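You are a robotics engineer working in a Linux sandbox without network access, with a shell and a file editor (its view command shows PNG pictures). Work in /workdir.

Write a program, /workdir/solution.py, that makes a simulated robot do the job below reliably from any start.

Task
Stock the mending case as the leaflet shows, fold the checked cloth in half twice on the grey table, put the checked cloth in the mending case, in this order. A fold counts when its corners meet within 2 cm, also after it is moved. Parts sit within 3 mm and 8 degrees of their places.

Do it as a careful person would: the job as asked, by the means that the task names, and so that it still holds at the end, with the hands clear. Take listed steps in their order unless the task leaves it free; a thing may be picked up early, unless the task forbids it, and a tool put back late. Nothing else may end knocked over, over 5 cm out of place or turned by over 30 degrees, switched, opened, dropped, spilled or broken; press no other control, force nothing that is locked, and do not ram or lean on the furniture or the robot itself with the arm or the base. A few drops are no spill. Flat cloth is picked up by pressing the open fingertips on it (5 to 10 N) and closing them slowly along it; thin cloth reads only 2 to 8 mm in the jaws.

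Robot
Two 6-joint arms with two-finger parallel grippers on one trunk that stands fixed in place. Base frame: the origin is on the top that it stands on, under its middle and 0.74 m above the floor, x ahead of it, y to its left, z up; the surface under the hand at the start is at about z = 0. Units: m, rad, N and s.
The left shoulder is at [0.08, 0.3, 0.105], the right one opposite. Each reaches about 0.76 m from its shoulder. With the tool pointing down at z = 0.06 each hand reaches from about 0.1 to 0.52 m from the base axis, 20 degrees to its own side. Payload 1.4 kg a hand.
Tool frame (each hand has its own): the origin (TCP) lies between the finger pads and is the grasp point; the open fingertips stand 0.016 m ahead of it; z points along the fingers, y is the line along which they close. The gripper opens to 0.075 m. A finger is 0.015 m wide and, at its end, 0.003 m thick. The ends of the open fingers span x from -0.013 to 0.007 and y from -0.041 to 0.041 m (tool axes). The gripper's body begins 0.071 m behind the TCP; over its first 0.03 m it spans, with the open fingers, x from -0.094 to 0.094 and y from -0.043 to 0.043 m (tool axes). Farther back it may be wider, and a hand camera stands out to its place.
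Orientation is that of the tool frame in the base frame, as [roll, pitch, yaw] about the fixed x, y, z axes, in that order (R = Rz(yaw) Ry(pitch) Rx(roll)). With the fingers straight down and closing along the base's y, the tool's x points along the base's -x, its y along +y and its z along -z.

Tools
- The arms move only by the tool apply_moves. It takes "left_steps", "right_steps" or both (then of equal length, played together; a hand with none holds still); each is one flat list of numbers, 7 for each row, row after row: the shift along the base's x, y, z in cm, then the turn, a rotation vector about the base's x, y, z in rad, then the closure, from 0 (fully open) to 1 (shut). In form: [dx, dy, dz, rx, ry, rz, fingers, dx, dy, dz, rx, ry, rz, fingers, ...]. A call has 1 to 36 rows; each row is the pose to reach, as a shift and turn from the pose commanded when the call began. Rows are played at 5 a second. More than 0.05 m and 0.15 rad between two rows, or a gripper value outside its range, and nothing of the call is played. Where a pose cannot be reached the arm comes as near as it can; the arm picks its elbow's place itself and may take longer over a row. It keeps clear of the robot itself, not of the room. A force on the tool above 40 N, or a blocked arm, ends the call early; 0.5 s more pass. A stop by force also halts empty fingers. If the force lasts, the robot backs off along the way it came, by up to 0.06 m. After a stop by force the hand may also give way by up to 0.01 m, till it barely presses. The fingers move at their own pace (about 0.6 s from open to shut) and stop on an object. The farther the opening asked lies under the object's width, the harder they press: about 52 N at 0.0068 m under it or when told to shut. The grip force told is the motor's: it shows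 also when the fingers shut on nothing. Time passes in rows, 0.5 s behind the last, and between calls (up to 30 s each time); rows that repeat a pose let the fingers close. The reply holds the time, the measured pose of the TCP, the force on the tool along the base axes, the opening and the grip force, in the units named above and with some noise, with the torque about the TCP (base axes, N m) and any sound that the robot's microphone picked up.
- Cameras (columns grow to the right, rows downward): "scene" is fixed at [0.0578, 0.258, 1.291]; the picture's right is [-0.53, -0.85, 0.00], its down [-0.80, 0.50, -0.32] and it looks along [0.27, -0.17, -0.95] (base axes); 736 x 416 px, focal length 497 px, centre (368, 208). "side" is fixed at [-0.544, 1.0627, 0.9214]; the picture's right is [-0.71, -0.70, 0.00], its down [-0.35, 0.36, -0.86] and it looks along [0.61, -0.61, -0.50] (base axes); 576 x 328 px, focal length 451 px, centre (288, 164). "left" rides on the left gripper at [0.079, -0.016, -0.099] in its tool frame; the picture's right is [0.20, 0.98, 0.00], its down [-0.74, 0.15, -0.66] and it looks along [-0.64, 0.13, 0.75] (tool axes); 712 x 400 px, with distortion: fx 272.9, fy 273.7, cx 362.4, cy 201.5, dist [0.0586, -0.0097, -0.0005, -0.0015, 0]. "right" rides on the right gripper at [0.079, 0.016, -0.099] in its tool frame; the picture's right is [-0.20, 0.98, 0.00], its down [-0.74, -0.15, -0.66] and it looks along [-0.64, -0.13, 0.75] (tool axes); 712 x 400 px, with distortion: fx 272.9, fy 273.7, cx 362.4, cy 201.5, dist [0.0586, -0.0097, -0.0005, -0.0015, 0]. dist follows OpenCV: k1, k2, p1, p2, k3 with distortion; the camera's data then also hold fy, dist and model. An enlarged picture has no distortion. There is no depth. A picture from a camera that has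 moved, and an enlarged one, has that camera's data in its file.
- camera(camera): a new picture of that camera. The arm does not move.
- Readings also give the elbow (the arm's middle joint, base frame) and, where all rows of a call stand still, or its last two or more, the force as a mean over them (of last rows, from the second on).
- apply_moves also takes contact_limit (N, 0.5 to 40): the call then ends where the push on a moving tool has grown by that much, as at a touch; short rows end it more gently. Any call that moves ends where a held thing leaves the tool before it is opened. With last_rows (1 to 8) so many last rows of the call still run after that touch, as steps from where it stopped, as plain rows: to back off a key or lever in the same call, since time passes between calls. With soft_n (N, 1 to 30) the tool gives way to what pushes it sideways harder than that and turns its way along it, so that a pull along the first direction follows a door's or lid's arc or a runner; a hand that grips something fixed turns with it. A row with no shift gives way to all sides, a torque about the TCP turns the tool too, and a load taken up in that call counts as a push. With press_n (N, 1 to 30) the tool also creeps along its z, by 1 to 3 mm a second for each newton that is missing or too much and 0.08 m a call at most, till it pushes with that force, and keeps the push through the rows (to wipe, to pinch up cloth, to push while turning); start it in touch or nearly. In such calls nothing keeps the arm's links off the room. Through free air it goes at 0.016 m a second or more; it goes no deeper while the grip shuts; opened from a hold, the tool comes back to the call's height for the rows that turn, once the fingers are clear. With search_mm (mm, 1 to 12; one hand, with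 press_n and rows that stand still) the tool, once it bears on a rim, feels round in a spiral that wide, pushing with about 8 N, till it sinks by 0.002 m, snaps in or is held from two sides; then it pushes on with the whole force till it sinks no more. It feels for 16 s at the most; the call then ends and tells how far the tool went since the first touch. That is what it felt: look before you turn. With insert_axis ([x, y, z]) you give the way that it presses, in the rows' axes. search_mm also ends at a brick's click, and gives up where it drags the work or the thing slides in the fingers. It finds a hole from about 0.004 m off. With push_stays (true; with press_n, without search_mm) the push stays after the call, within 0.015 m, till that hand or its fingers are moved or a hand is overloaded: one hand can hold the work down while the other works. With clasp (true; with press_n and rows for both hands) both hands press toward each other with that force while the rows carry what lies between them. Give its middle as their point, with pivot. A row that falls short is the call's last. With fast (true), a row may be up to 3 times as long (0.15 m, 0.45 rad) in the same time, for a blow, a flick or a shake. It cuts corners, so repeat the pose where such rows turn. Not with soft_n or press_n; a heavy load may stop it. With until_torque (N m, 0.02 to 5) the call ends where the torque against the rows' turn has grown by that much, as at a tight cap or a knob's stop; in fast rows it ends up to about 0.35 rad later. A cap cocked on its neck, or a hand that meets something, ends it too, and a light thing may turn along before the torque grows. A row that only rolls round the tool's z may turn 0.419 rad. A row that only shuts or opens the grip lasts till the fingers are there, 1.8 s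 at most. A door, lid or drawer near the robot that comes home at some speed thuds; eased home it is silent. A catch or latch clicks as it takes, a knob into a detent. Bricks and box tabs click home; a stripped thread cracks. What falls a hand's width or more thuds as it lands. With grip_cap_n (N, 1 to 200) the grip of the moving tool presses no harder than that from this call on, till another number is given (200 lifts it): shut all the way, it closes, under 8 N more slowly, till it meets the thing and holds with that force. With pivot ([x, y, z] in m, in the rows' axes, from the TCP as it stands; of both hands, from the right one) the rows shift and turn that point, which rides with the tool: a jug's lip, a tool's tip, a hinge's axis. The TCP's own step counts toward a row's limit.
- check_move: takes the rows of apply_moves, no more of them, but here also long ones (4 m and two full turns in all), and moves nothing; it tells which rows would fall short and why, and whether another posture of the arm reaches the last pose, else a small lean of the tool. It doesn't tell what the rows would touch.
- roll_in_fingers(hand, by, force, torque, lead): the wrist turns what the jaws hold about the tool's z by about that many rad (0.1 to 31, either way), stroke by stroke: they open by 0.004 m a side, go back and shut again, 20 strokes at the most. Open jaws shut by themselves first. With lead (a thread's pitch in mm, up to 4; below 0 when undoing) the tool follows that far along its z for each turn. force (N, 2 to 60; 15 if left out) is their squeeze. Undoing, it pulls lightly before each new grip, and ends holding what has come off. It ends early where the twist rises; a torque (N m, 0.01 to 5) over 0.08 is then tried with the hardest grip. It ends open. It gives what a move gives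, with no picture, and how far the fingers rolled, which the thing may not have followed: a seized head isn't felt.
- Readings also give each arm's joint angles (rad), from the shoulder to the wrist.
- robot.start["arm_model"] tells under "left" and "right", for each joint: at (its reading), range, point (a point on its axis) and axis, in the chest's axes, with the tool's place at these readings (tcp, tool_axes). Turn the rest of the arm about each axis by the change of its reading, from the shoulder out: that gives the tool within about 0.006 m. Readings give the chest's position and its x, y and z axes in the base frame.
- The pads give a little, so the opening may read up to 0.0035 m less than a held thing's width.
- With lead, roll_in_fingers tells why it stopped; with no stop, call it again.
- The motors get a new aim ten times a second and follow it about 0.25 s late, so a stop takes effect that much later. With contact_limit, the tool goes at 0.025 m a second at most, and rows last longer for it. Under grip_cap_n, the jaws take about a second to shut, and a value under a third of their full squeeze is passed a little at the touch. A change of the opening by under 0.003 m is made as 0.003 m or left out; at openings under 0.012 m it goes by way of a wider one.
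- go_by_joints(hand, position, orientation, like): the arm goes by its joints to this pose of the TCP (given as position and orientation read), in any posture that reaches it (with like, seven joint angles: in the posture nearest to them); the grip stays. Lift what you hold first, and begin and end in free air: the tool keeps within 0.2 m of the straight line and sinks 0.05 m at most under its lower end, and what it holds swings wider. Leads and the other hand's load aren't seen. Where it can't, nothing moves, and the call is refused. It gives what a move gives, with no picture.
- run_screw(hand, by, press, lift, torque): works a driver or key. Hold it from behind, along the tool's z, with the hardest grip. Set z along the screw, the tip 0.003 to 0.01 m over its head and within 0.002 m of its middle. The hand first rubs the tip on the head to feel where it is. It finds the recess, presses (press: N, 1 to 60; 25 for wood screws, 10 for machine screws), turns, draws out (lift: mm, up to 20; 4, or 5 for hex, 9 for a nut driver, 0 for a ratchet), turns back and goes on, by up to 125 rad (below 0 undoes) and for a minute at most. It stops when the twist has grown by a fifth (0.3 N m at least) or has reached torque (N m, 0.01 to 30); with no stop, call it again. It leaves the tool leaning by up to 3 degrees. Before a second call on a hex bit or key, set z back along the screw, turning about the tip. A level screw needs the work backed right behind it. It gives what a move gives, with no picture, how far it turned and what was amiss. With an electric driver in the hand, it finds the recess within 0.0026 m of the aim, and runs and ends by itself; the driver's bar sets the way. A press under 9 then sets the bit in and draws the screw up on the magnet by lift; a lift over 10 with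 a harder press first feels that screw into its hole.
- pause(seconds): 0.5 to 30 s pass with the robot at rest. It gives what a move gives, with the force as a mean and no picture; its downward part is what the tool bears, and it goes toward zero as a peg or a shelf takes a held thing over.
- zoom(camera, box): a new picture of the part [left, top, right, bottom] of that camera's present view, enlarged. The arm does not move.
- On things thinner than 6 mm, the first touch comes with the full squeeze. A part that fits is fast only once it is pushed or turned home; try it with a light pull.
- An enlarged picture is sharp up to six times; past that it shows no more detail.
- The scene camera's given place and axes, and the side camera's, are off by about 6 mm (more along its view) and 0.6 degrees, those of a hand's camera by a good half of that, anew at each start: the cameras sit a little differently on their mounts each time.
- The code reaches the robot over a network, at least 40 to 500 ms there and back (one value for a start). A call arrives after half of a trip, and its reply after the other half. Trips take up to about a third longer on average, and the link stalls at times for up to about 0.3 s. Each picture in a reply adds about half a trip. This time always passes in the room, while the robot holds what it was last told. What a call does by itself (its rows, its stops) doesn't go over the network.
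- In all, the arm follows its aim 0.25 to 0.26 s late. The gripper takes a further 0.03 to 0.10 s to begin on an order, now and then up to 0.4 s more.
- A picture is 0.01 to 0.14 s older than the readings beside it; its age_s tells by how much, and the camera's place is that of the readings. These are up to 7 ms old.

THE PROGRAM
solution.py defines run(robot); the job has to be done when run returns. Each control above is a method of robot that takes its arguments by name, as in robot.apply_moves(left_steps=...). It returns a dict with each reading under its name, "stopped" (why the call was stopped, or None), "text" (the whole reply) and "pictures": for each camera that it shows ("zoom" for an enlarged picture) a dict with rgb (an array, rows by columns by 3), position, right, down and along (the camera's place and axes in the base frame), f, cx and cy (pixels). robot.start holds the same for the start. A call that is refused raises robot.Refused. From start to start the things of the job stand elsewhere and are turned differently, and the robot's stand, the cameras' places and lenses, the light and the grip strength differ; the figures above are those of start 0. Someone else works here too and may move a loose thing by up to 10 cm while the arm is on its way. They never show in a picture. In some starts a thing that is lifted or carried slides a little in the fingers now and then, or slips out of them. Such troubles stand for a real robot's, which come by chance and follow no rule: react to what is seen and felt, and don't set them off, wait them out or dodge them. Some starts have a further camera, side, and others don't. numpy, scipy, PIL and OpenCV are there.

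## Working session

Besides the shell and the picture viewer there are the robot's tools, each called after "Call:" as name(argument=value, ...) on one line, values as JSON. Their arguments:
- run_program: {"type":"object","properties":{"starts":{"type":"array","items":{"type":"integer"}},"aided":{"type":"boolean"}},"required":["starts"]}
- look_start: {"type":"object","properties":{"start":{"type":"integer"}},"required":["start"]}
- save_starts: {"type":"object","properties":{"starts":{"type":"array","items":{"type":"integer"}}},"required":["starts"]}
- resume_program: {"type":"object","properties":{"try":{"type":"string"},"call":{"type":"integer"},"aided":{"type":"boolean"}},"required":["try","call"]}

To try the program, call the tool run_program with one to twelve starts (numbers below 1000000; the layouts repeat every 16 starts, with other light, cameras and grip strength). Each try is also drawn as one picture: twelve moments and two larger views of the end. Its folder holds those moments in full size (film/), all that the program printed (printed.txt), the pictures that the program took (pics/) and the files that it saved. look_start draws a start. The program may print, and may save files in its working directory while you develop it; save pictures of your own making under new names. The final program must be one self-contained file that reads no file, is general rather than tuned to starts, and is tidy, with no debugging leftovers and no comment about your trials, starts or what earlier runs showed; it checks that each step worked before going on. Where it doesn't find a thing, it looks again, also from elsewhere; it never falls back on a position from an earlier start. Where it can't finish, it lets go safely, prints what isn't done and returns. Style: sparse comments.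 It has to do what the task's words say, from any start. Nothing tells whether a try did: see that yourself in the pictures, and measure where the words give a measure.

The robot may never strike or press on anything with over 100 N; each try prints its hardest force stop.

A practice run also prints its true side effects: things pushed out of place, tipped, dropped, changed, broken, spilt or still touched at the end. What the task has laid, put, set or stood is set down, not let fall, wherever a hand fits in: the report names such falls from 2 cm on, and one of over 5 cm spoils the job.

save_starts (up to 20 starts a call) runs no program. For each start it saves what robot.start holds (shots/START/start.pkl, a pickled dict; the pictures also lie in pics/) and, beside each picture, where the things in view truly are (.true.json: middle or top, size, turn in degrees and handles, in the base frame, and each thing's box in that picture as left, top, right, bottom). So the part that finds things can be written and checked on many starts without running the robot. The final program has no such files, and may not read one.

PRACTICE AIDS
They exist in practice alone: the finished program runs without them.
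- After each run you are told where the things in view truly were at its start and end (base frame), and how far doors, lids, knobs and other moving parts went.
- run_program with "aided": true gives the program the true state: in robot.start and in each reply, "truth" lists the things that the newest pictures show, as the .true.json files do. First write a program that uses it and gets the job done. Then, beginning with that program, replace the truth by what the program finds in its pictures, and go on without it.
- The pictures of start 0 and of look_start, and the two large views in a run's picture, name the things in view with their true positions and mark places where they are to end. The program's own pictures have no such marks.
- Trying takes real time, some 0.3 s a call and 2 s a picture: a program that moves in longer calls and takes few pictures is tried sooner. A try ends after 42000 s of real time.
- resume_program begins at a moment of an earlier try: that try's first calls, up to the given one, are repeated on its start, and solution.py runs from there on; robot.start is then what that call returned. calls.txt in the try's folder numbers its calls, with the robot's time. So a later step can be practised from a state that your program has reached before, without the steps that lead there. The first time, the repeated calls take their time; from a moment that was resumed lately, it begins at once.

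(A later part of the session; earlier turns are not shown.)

View /workdir/v/a.png

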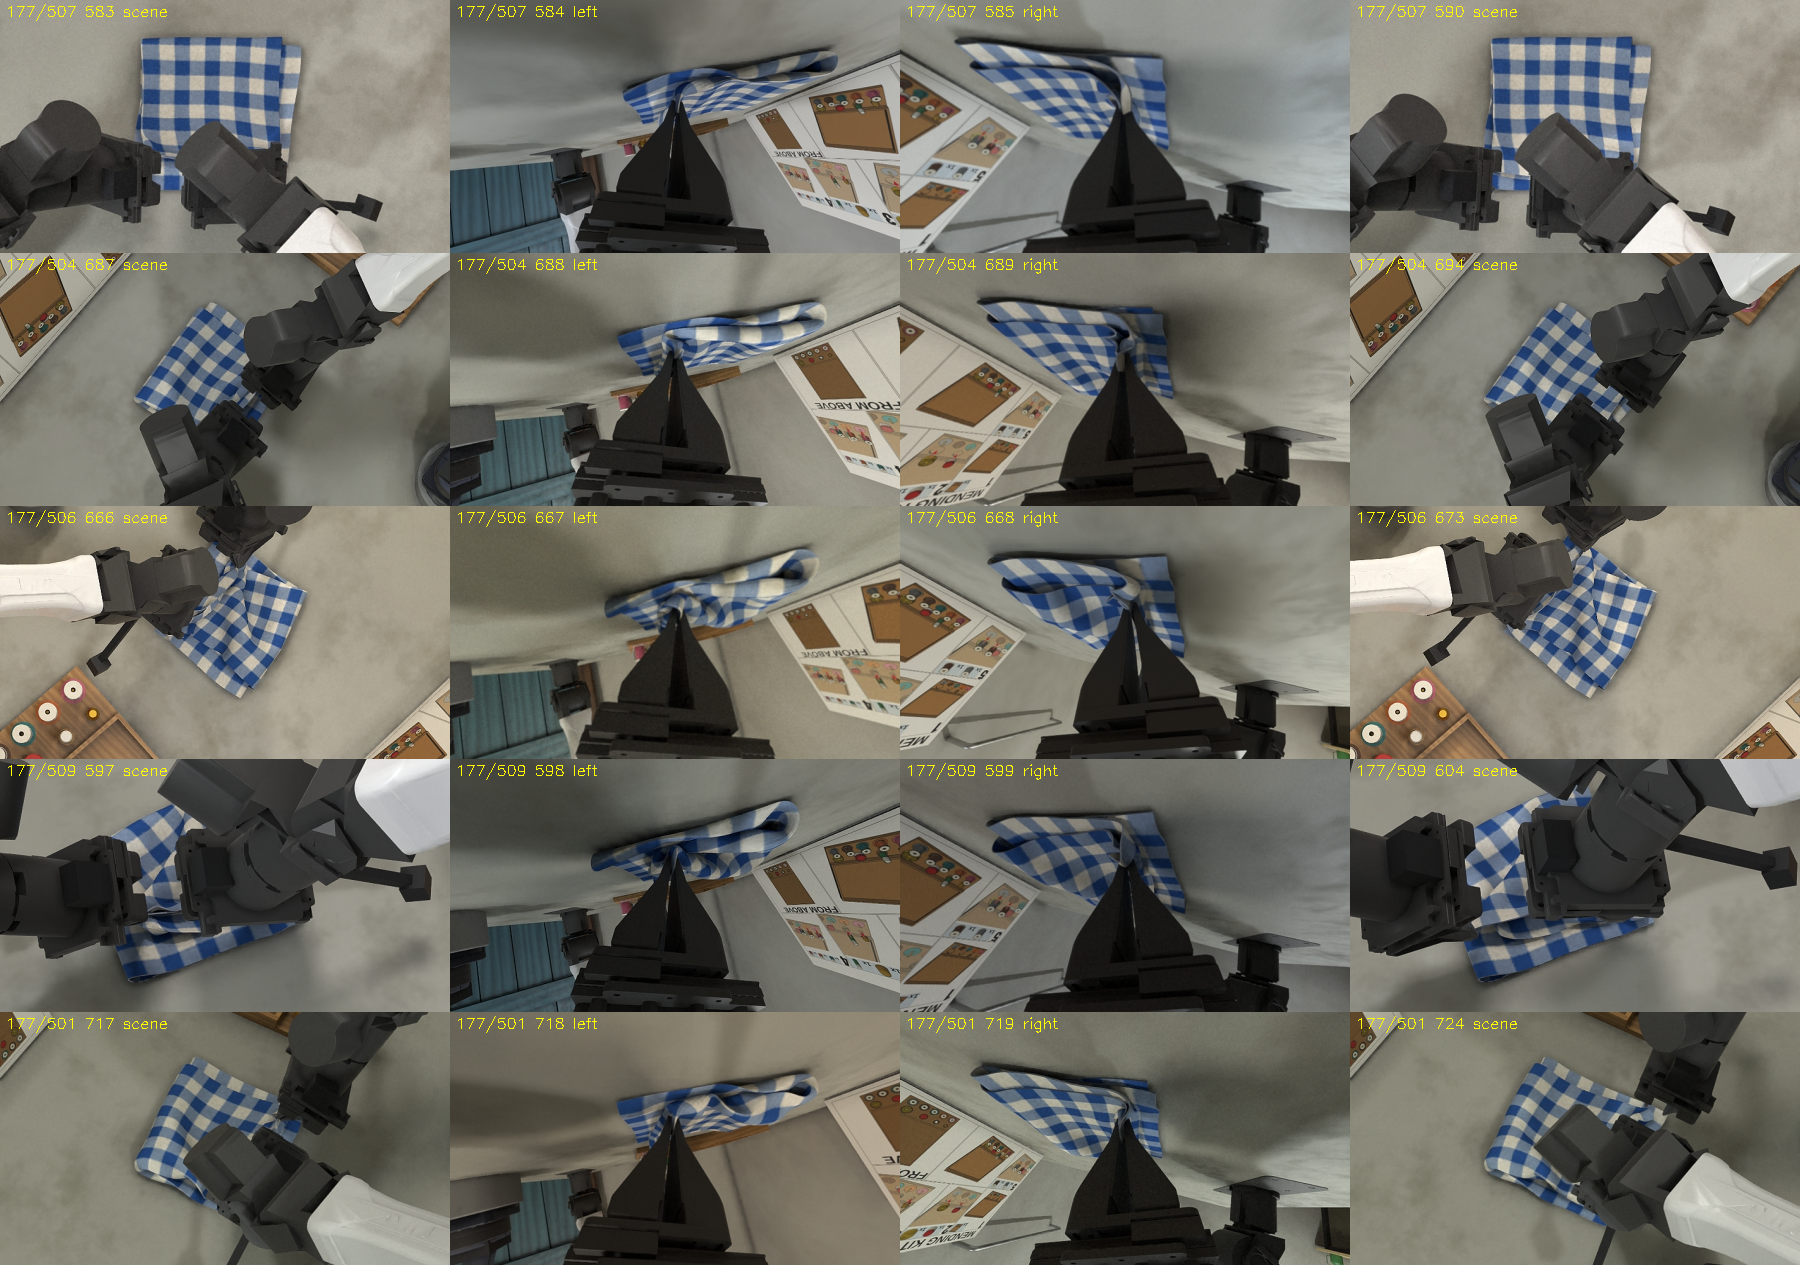

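```bash
cd /workdir && python3 vw.py "pinch:s:0 missed:r:-1 track_lying_end:s:0 track_lying_end:r:0" 177/507 177/504 177/506 177/509 177/501
```

```text
(no output)
```

View /workdir/v/a.png

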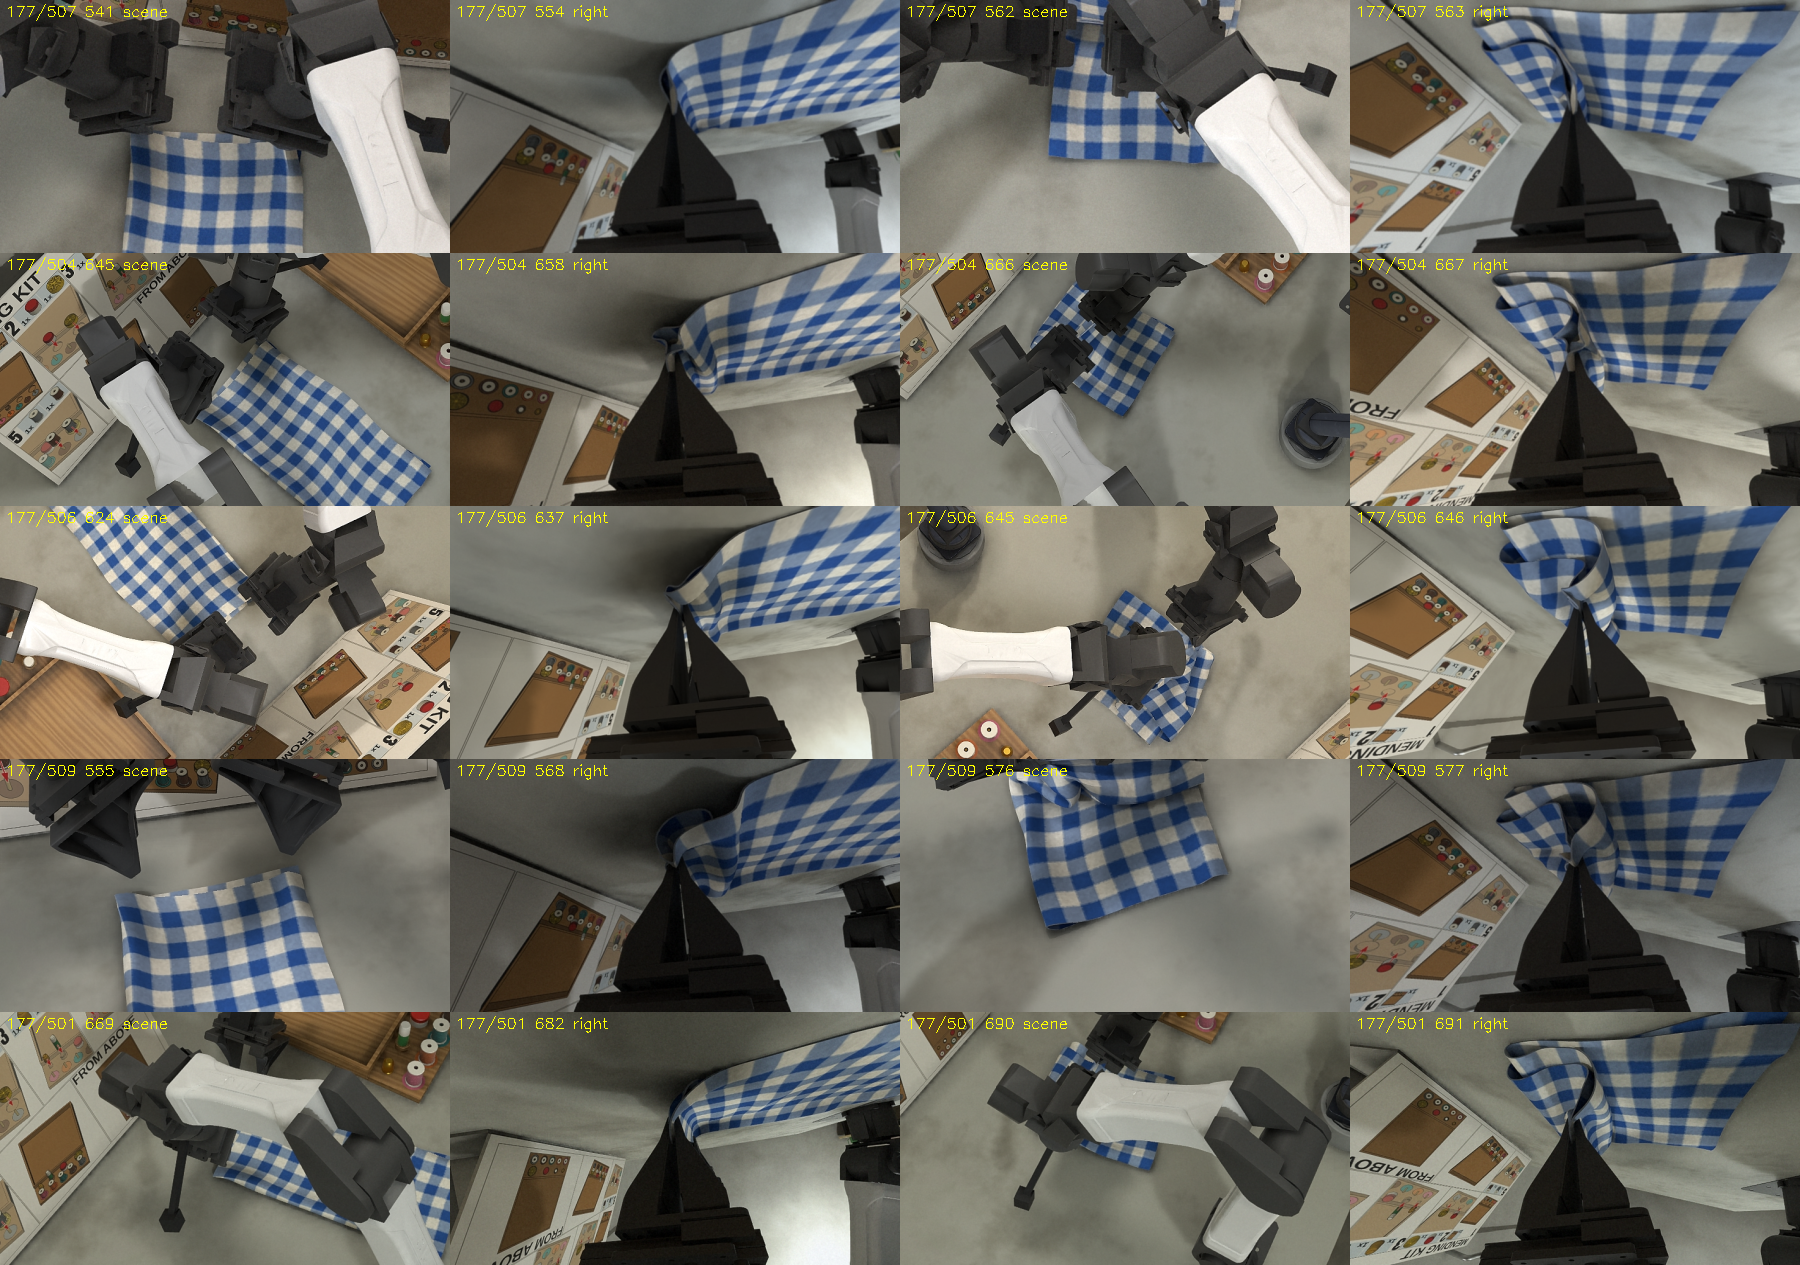

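```bash
cd /workdir && cat > vm.py <<'EOF'
"""vm.py REGEX who:cam:k[:x,y,s] [cols] -> montage sorted by M"""
import sys,re
from devlib import *
import f18
who,cam,k,*box=sys.argv[2].split(':'); C=int(sys.argv[3]) if sys.argv[3:] else 6; W=1800//C; H=W*9//16; ims=[]
for d in sorted(f18.load(sys.argv[1]),key=lambda d:f18.M(d['fold'])):
    V=runviews(d['name'].replace('/','_start')); n0=int(re.findall(r'(\d+) \d+s +STATE ready2',d['all'])[-1])
    L=[v for v in V if (v['n']>=n0 if who[0]!='-' else v['n']<=n0) and who.strip('-') in v['who'] and v['camera'][0]==cam]
    if not L: continue
    v=L[int(k)]; im=cv2.imread(v['file'])
    if box: x,y,s=map(float,box[0].split(',')); h,w=im.shape[:2]; im=im[int(y*h):int((y+s)*h),int(x*w):int((x+s)*w)]
    im=cv2.resize(im,(W,H),interpolation=cv2.INTER_AREA); cv2.putText(im,f"{d['name']} M{f18.M(d['fold']):.0f} n{len(d['gap'])}",(5,H-6),0,.5,(0,255,255),1); ims.append(im)
while len(ims)%C: ims.append(0*ims[0])
cv2.imwrite('v/a.png',np.vstack([np.hstack(ims[i:i+C]) for i in range(0,len(ims),C)]))
EOF
python3 vm.py '17[4-7]_' missed:r:-1:.25,0,.7
```

```text
(no output)
```

View /workdir/v/a.png

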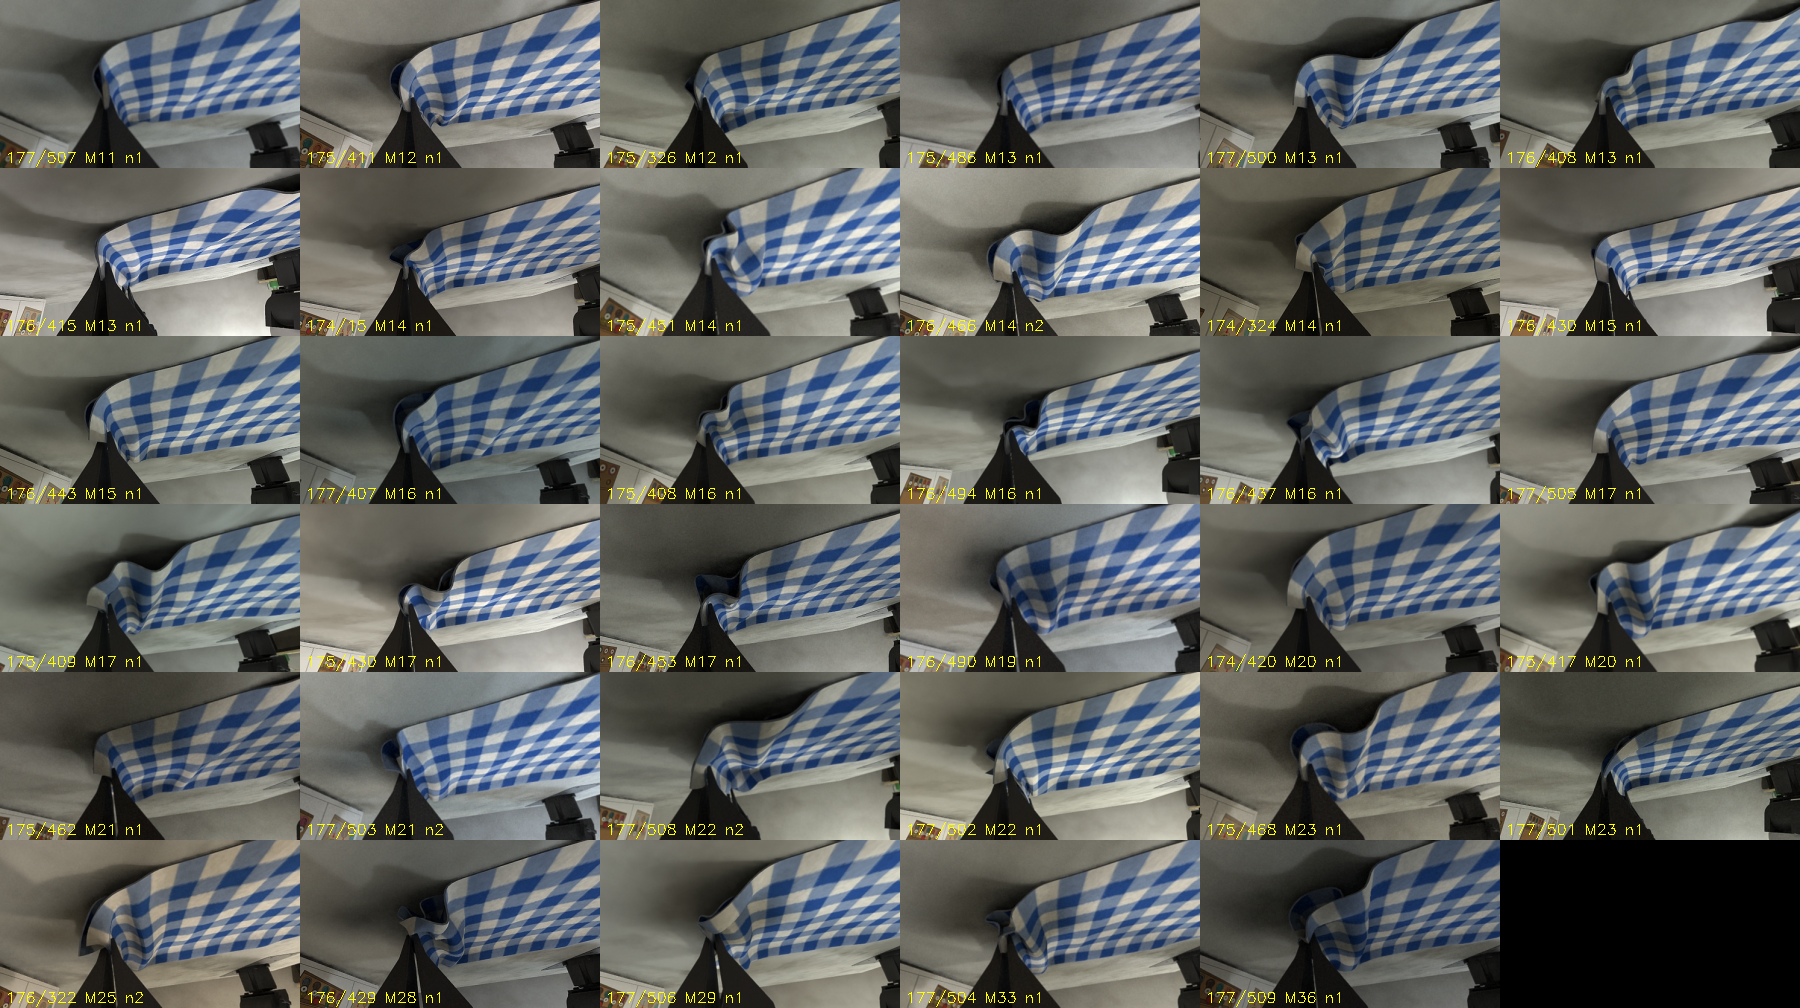

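```bash
cd /workdir && cat > t106.py <<'EOF'
"""rectified strip after fold 1 and before fold 2"""
import sys,re
from devlib import *
import f18
ims=[]
for d in sorted(f18.load(sys.argv[1]),key=lambda d:f18.M(d['fold']))[eval(sys.argv[2])]:
    V=runviews(d['name'].replace('/','_start')); pair=[]
    for tag in ('fold1','ready2'):
        n0=int(re.findall(r'(\d+) \d+s +STATE '+tag,d['all'])[-1])
        m=[v for v in V if v['n']<=n0 and 'survey' in v['who'] and v['camera']=='scene'][-1]; v=load(m)
        s=state(d['name'].replace('/','_start')+f'/state_{tag}.pkl').sheet
        P=apply(s.frame,grid(span(.1,.001),span(.185,.001),[.003])).reshape(201,-1,3); uv=v.project(P).astype(np.float32)
        im=cv2.remap(cv2.imread(m['file']),uv[...,0],uv[...,1],cv2.INTER_LINEAR); pair.append(cv2.resize(im,(300,162),interpolation=cv2.INTER_AREA))
    im=np.hstack(pair); cv2.putText(im,f"{d['name']} M{f18.M(d['fold']):.0f}",(5,156),0,.5,(0,255,255),1); ims.append(im)
while len(ims)%3: ims.append(0*ims[0])
cv2.imwrite('v/a.png',np.vstack([np.hstack(ims[i:i+3]) for i in range(0,len(ims),3)]))
EOF
python3 t106.py '17[67]_' 'slice(0,24)'
```

```text
(no output)
```

View /workdir/v/a.png

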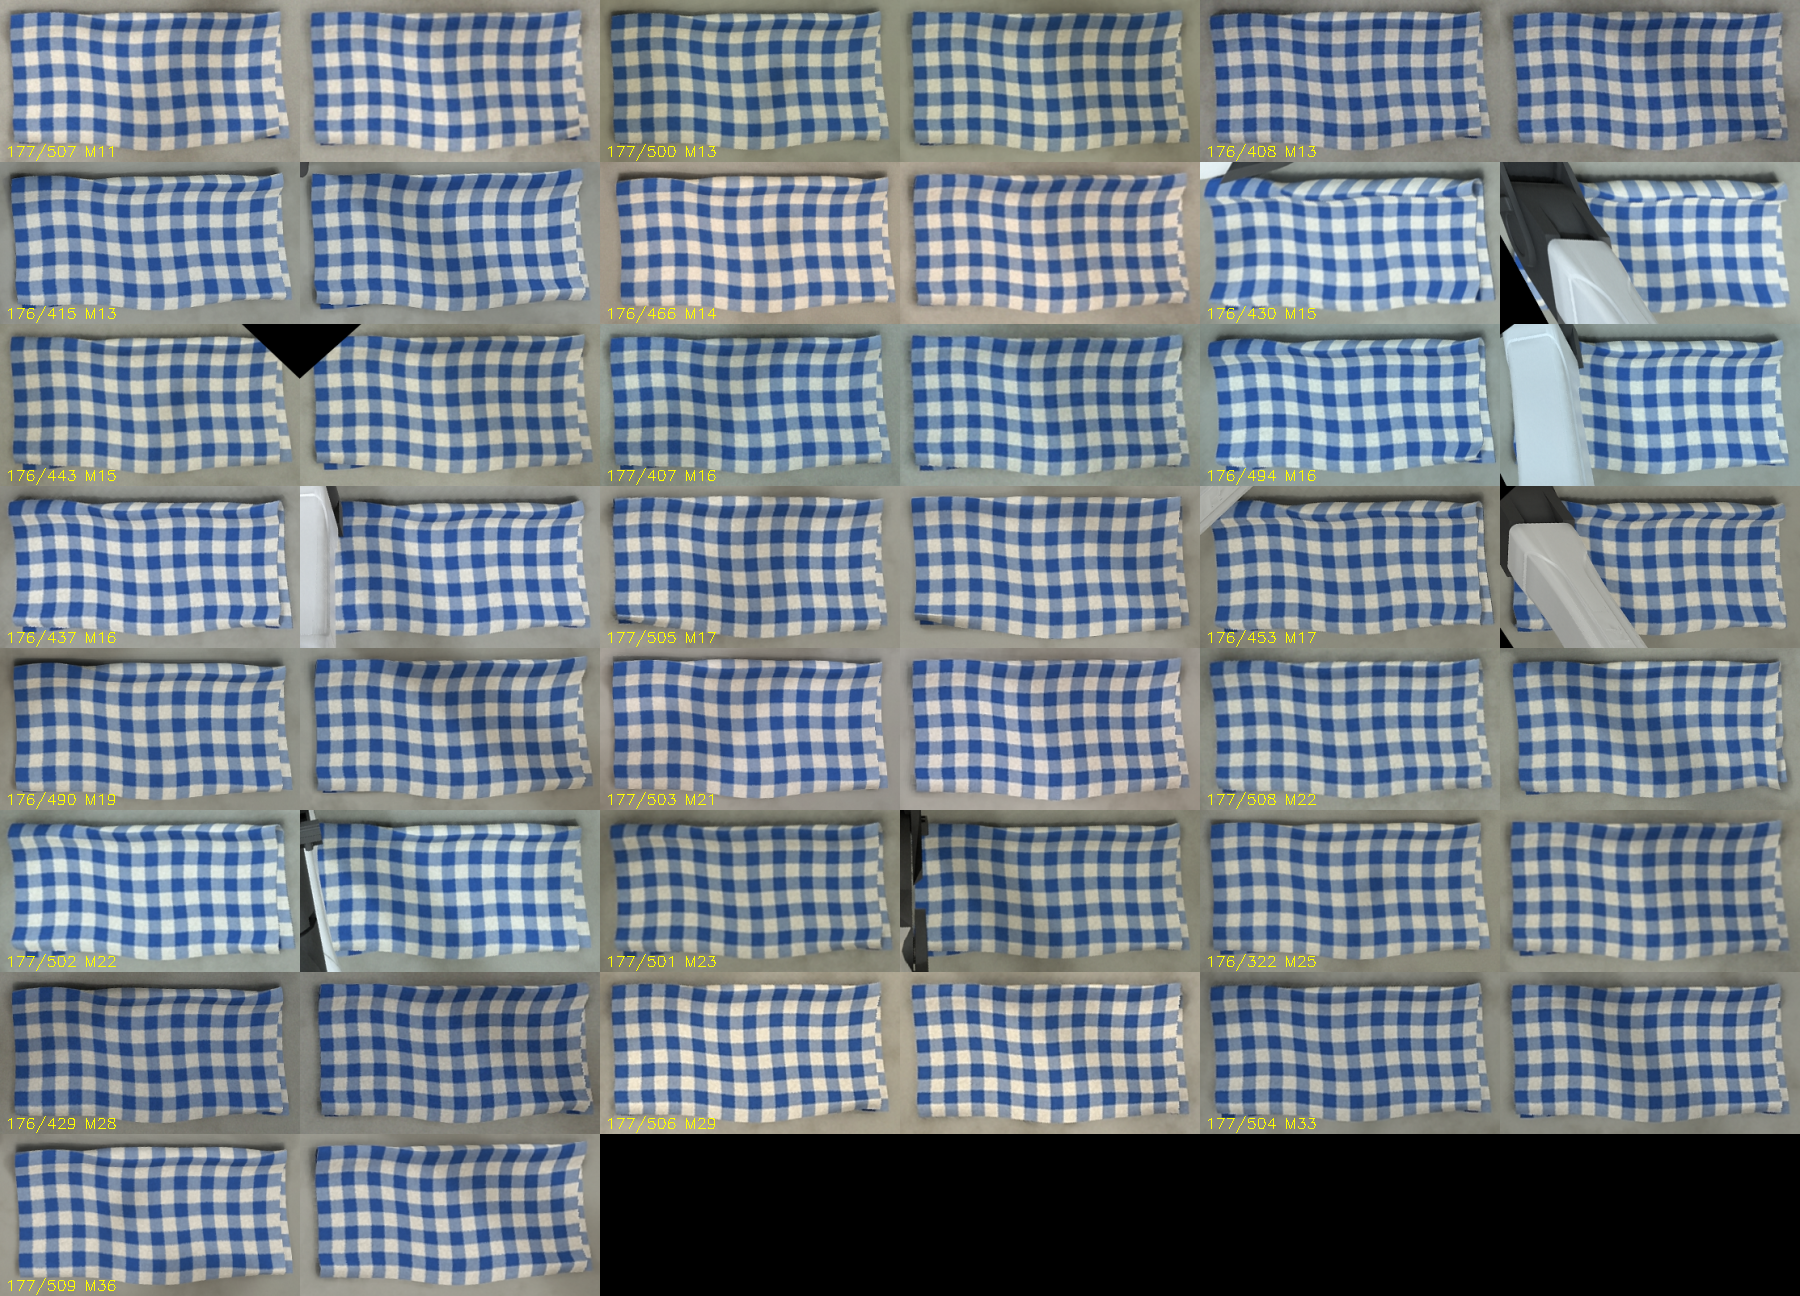

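```bash
cd /workdir && cat > t107.py <<'EOF'
import f18,sys,re,numpy as np
f=lambda v:','.join('%d'%round(x) for x in v)
R=[]
for d in f18.load(sys.argv[1]):
    N=d['N']
    if 'checked' not in N: continue
    p,l,s,c=[N[k][0] for k in ('pressed','loaded','shut','checked')]
    b=float(re.findall(r'NOTE behind (\S+)',d['text'])[0])
    cls='L' if b>.12 else 'B' if (N['down'][-1][0]-N['down'][-1][5])[0]>0 else 'A'
    R.append((cls,f18.M(d['fold']),*(p[0]-p[5])[:2],*(p[3]-p[5])[:2],p[3][2],p[5][2],*(l[5]-p[5])[[0]],*(s[5]-p[5]),(c[5]-s[5])[0],(s[4]-p[4])[0],(c[4]-s[4])[0],*(s[0]-s[5]),(s[1]-p[1])[0],float(d['gap'][0][0]),float(d['gap'][0][1])))
    if cls=='L': print(d['name'],f(R[-1][1:]))
print('    M  c0x c0y c3x c3y c3z tz load shutx y z chk | Lshut Lchk | s0 xyz | c1move gaps')
np.set_printoptions(precision=1,suppress=True,linewidth=200)
for k in 'ABL':
    A=np.array([r[1:] for r in R if r[0]==k]); print(k,len(A),(A[:,0]>20).sum(),A.mean(0),'\n      ',A.std(0))
EOF
python3 t107.py '1(6[0-9]|7[0-14-7])_'
```

```text
160/157 20,13,-31,0,-31,3,2,-5,-18,1,1,-17,-15,-14,14,-26,-2,2,2,2
165/329 18,13,-32,1,-32,3,4,-3,-14,3,0,-17,-17,-11,6,-29,-3,5,3,2
171/2 22,11,-34,-5,-36,2,5,-2,-17,1,0,-15,-18,-9,9,-19,6,4,2,2
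176/322 25,13,-29,-2,-31,3,5,-2,-17,2,0,-13,-18,-10,9,-18,7,3,3,3
176/466 14,11,-32,-2,-31,4,4,-3,-17,1,0,-14,-17,-12,8,-18,12,3,3,3
177/503 21,10,-32,-3,-33,3,4,-3,-20,2,1,-12,-18,-11,8,-22,10,2,2,3
    M  c0x c0y c3x c3y c3z tz load shutx y z chk | Lshut Lchk | s0 xyz | c1move gaps
A 62 8 [ 16.   13.2 -30.    0.5 -30.3   2.9   2.5  -2.9 -18.1   2.2   0.4 -13.5 -17.8 -11.5   6.6 -16.4  11.6   2.8   2.8   2.6] 
       [5.2 1.8 2.4 2.4 4.  1.3 0.9 0.8 2.  1.4 0.5 1.9 2.9 3.1 2.2 4.4 2.  1.7 0.6 0.3]
B 25 11 [ 20.5  14.2 -29.2   0.8 -30.1   2.7   2.1  -3.  -19.2   3.    0.7 -12.3 -17.9 -11.4  11.  -19.5   7.3   3.7   3.1   2.7] 
       [6.2 1.5 1.7 2.9 2.4 0.8 0.8 0.7 1.9 1.6 0.6 2.1 1.6 1.8 4.1 3.9 4.4 1.9 1.1 0.5]
L 6 3 [ 20.   11.8 -31.7  -1.8 -32.3   3.    4.   -3.  -17.2   1.7   0.3 -14.7 -17.2 -11.2   9.  -22.    5.    3.2   2.6   2.3] 
       [3.5 1.2 1.5 2.  1.8 0.6 1.  1.  1.8 0.7 0.5 1.9 1.1 1.6 2.4 4.2 5.7 1.1 0.2 0.5]
```

```bash
cd /workdir && for r in 153 154 155 156 157 158 159 160 161 164 171; do echo -n "$r:"; grep -l "dev_look" runs/${r}_*/log.txt 2>/dev/null | wc -l | tr '\n' ' '; done; awk '/STATE ready2/,/now low/' runs/160_start13/log.txt | grep -E "view|now" | cut -c1-50 | tr '\n' ';'
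```

```text
153:12 154:12 155:0 156:10 157:0 158:4 159:0 160:12 161:0 164:0 171:0 124 201s     view 29 scene see_corners;125 201s     view 30 left see_corners;126 201s     view 31 right see_corners;130 211s  now pressed 464,-30,1 133,-45,1 129,-42,;131 211s     view 32 left dev_look;132 211s     view 33 right dev_look;134 212s  now loaded 464,-30,1 133,-45,1 129,-42,3;136 217s  now shut 441,-10,13 136,-42,1 132,-39,3 ;137 217s     view 34 left dev_look;138 217s     view 35 right dev_look;141 223s     view 36 right missed;142 223s  now checked 428,-13,23 136,-43,1 131,-39;144 225s  now lift 415,-16,76 137,-43,1 133,-40,3 ;145 225s     view 37 left dev_look;146 225s     view 38 right dev_look;150 234s  now low 366,6,53 258,-5,1 254,-2,3 360,2;
```

```bash
cd /workdir && python3 f18.py '160_' | cut -c1-9,50-200; python3 vw.py "dev_look:l:1:.05,0,.7 dev_look:r:1:.25,0,.7 missed:r:0:.25,0,.7 dev_look:l:2:.05,0,.7 dev_look:r:2:.25,0,.7 dev_step:l:0:.25,0,.7" $(python3 f18.py 160_ | cut -c1-8 | sed -n '1,3p;7,12p')
```

```text
160/0    18,12  h3:-6,-22,16  L:26,34,14  l -7 o:11,9,14    2,3,9       F:-2,6,9     0,2,7      M12 
160/61   8,9    h3:-5,-23,18  L:23,36,15  l -4 o:6,12,12    -2,6,11     F:4,2,10     -1,6,8     M12 
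160/9    20,9   h3:3,-29,20   L:18,38,12  l -5 o:4,8,12     0,2,18      F:-1,2,11    -1,-2,11   M13 
160/141  20,12  h3:-6,-34,16  L:16,41,14  l -2 o:3,9,14     -1,3,14     F:0,0,12     -2,0,10    M13 
160/109  14,11  h3:-2,-29,19  L:20,40,13  l -5 o:4,10,14    -1,4,14     F:-3,6,10    -2,2,10    M13 
160/13   8,6    h3:-7,-22,20  L:23,36,14  l  0 o:8,8,14     -8,4,8      F:4,1,12     -8,2,6     M14 
160/125  2,5    h3:-5,-32,13  L:18,36,14  l -4 o:12,8,12    6,-2,16     F:7,3,10     6,-3,12    M15 
160/173  3,10   h3:14,-16,3   L:22,36,14  l -4 o:10,10,24   2,8,20      F:4,-2,14    -6,0,10    M16 
160/2    23,7   h3:-9,-33,14  L:22,42,14  l -6 o:10,8,17    4,-4,12     F:8,-2,11    6,-4,10    M17 
160/157  19,8   h3:7,-18,9    L:20,40,14  l -4 o:14,8,16    1,12,22     F:9,2,12     -6,-1,13   M20 
160/189  8,3    h3:4,-32,14   L:27,36,14  l -5 o:21,4,13    8,0,17      F:18,4,12    8,-2,14    M24 
160/6    15,13  h3:-1,-25,13  L:25,32,13  l-13 o:18,17,29   20,5,28     F:16,10,6    -30,-2,0   M48 
```

View /workdir/v/a.png

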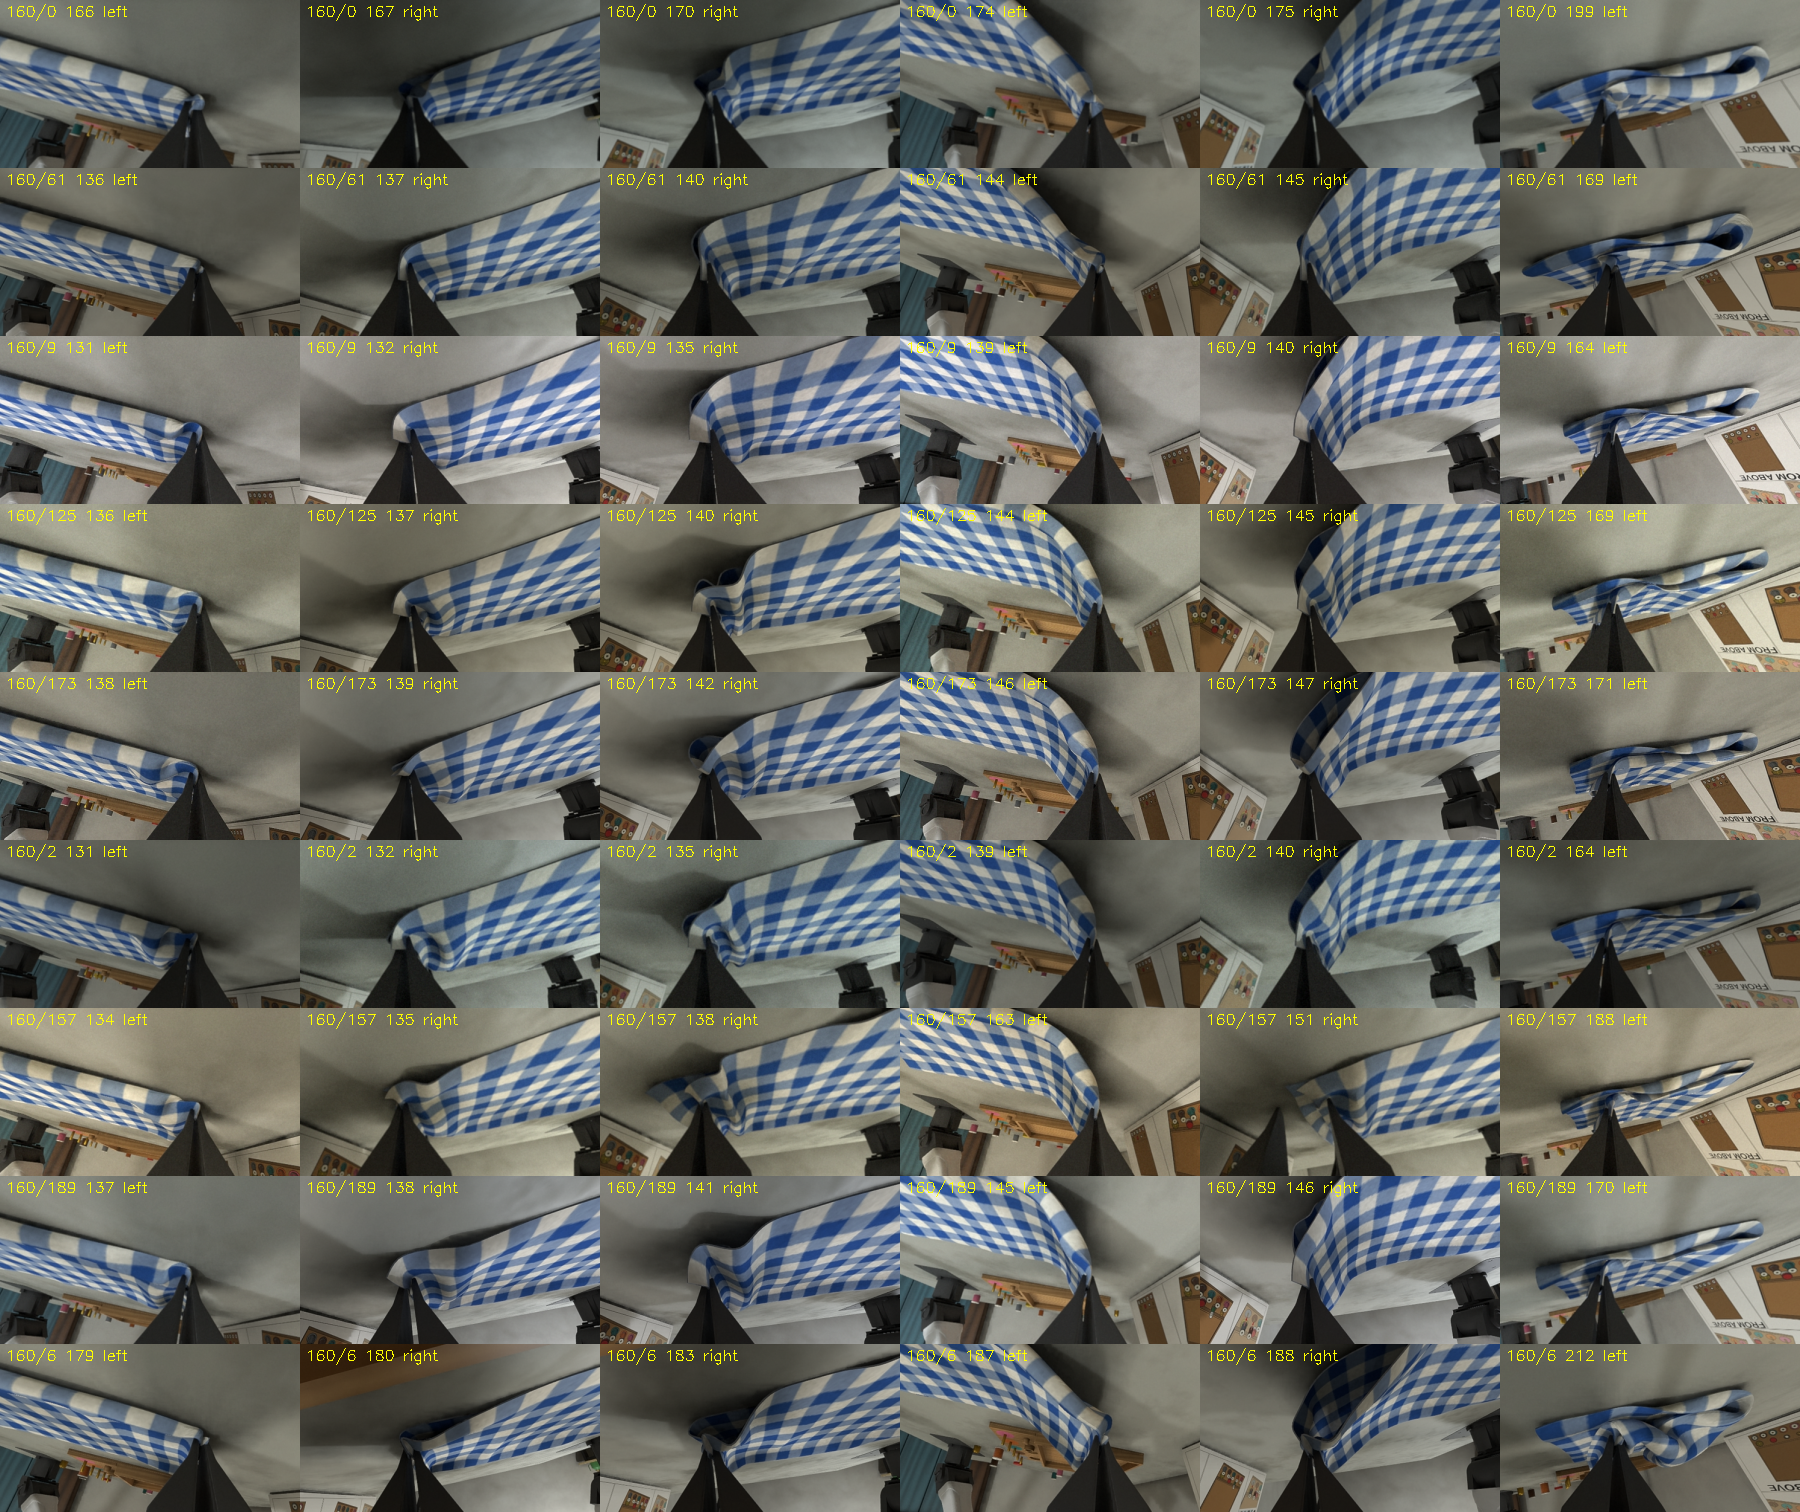

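```bash
cd /workdir && ./lg 177_start415 | awk '/STATE fold1/,/TROUBLE/' | cut -c1-200 | head -42; python3 vv.py 177/415:542,609,620,621,632,642
```

```text
542 940s STATE fold1
543 943s move l 4 [299.6 306.1 124.9] F [-0.6, 0.2, 1.5] gap 0.0 38.8 head pan, tilt: [0.138, 1.066]
545 946s move l 8 [398.8 320.7 67.7] F [-3.9, -1.1, -1.2] gap 0.0 39.6 head pan, tilt: [0.138, 1.066]
546 948s move r 4 [350.8 -155.3 440.1] F [0.6, 1.8, 2.3] gap 0.0 36.7 head pan, tilt: [0.138, 1.066]
548 952s move r 18 [395.3 79.8 73.7] F [-1.6, -2.2, 0.3] gap 0.0 36.5 head pan, tilt: [0.138, 1.066]
551 958s move r 15 [473.8 -240. 170.3] F [1.9, 0.8, 1.5] gap 0.0 36.6 head pan, tilt: [0.138, 1.066]
552 959s move l 4 [398.8 320.7 67.7] F [-2.2, -0.8, -0.7] gap 0.0 39.0 head pan, tilt: [0.138, 1.066]
554 963s move l 12 [409.6 64. 69.5] F [-3.8, 1.5, -0.1] gap 0.0 39.2 head pan, tilt: [0.138, 1.066]
556 965s move l 5 [410.1 62.3 33.5] F [0.2, 0.6, 1.0] gap 0.0 39.5 head pan, tilt: [0.138, 1.066]
557 969s move l 15 [289.4 18.8 18.2] F [4.3, -2.1, 6.1] gap 0.0 39.1 head pan, tilt: [0.138, 1.066]
558 973s move l 14 [156.3 48.7 19.2] F [3.2, -2.7, 6.0] gap 0.0 38.7 head pan, tilt: [0.138, 1.066]
559 975s move l 6 [151.1 60.3 59.5] F [-0.4, 1.0, -0.7] gap 0.0 39.9 head pan, tilt: [0.138, 1.066]
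559 975s slide [0.285 0.135 0. ] -1.5385 left [0.41 0.06 0.15 0.06] expect sheet [266. 150.] -1.14 [156. 349.] 0.91
561 981s move l 24 [363.1 585.1 156.6] F [-0.7, 0.5, -2.3] gap 0.0 38.8 head pan, tilt: [0.138, 1.066]
565 989s move l 21 [201.1 177.8 176.3] F [2.4, -0.8, 0.1] gap 0.0 38.1 head pan, tilt: [0.138, 1.066]
568 995s move l 21 [211. 67.4 241.9] F [-0.8, 2.2, -2.1] gap 0.0 39.4 head pan, tilt: [0.138, 1.066]
569 995s cloth sheet [273. 147.] -1.22 [162. 349.] 0.88 | 03:-3,-12 z1,9 12:10,-25 z1,3 | max 27 0.022 0.47
570 998s move l 4 [211. 67.4 241.9] F [-0.6, 2.0, -2.1] gap 0.0 39.8 head pan, tilt: [0.138, 1.066]
572 1002s move l 13 [382. 188.1 68.3] F [-2.4, -0.1, -0.6] gap 0.0 39.4 head pan, tilt: [0.138, 1.066]
573 1004s move r 4 [473.8 -240.1 170.4] F [2.5, 0.9, 0.3] gap 0.0 36.7 head pan, tilt: [0.138, 1.066]
575 1009s move r 14 [321. -35.6 187.7] F [3.2, 2.1, 2.0] gap 0.0 36.7 head pan, tilt: [0.138, 1.066]
576 1012s move r 13 [159.7 102.3 70.8] F [-1.4, -4.1, -2.1] gap 0.0 37.3 head pan, tilt: [0.138, 1.066]
578 1014s move l 4 [382. 188.1 68.3] F [-1.7, -0.1, -0.7] gap 0.0 39.3 head pan, tilt: [0.138, 1.066]
580 1017s move l 5 [414.7 188.6 66.9] F [-2.9, 0.3, -1.3] gap 0.0 39.4 head pan, tilt: [0.138, 1.066]
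581 1019s move r 4 [159.7 102.3 70.8] F [-1.1, -5.1, -0.2] gap 0.0 36.0 head pan, tilt: [0.138, 1.066]
583 1021s move r 5 [188.1 107.2 69.2] F [-3.1, -4.1, -1.4] gap 0.0 36.5 head pan, tilt: [0.138, 1.066]
591 1028s move r 14 [312.2 15.2 340.3] F [-2.0, -2.3, -4.3] gap 0.0 37.0 head pan, tilt: [0.138, 1.066]
592 1032s move r 13 [350.6 -156.4 441.7] F [0.7, 1.6, 2.6] gap 0.0 36.4 head pan, tilt: [0.138, 1.066]
593 1033s move l 4 [414.7 188.6 66.9] F [-2.9, -0.5, -2.1] gap 0.0 39.6 head pan, tilt: [0.138, 1.066]
595 1037s move l 13 [341.6 222. 63.9] F [5.4, -1.2, 0.2] gap 0.0 38.9 head pan, tilt: [0.138, 1.066]
597 1040s move l 5 [342.8 221.2 32. ] F [0.2, 0.6, 1.4] gap 0.0 38.9 head pan, tilt: [0.138, 1.066]
598 1043s move l 11 [373.5 181. 16.4] F [-2.0, 2.3, 0.5] gap 0.0 39.3 head pan, tilt: [0.138, 1.066]
599 1045s move l 6 [376.4 178.9 57.7] F [1.0, 0.2, -2.4] gap 0.0 39.1 head pan, tilt: [0.138, 1.066]
599 1045s slide [0.285 0.135 0. ] -0.354 left [0.34 0.22 0.38 0.18] expect sheet [291. 128.] -1.44 [162. 349.] 0.88
601 1050s move l 16 [406. 537.3 164.9] F [3.6, 1.3, 0.1] gap 0.0 39.5 head pan, tilt: [0.138, 1.066]
605 1057s move l 23 [346.6 163.3 185.8] F [1.8, 0.5, 0.0] gap 0.0 39.1 head pan, tilt: [0.138, 1.066]
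608 1062s move l 10 [171.8 170.1 126.2] F [1.1, -1.6, 1.9] gap 0.0 39.0 head pan, tilt: [0.138, 1.066]
609 1062s cloth sheet [284. 125.] -1.41 [154. 345.] 0.91 | 03:1,-38 z1,11 12:5,-25 z1,4 | max 39 0.023 0.47
609 1062s splays 0.6 0.79
609 1062s STATE ready2
610 1065s move l 4 [172.2 170.2 126.3] F [0.5, -0.8, 0.9] gap 0.0399 0.1 head pan, tilt: [0.138, 1.066]
612 1069s move l 13 [379.7 269.7 65.9] F [-2.6, -0.8, -1.3] gap 0.0399 0.0 head pan, tilt: [0.138, 1.066]
```

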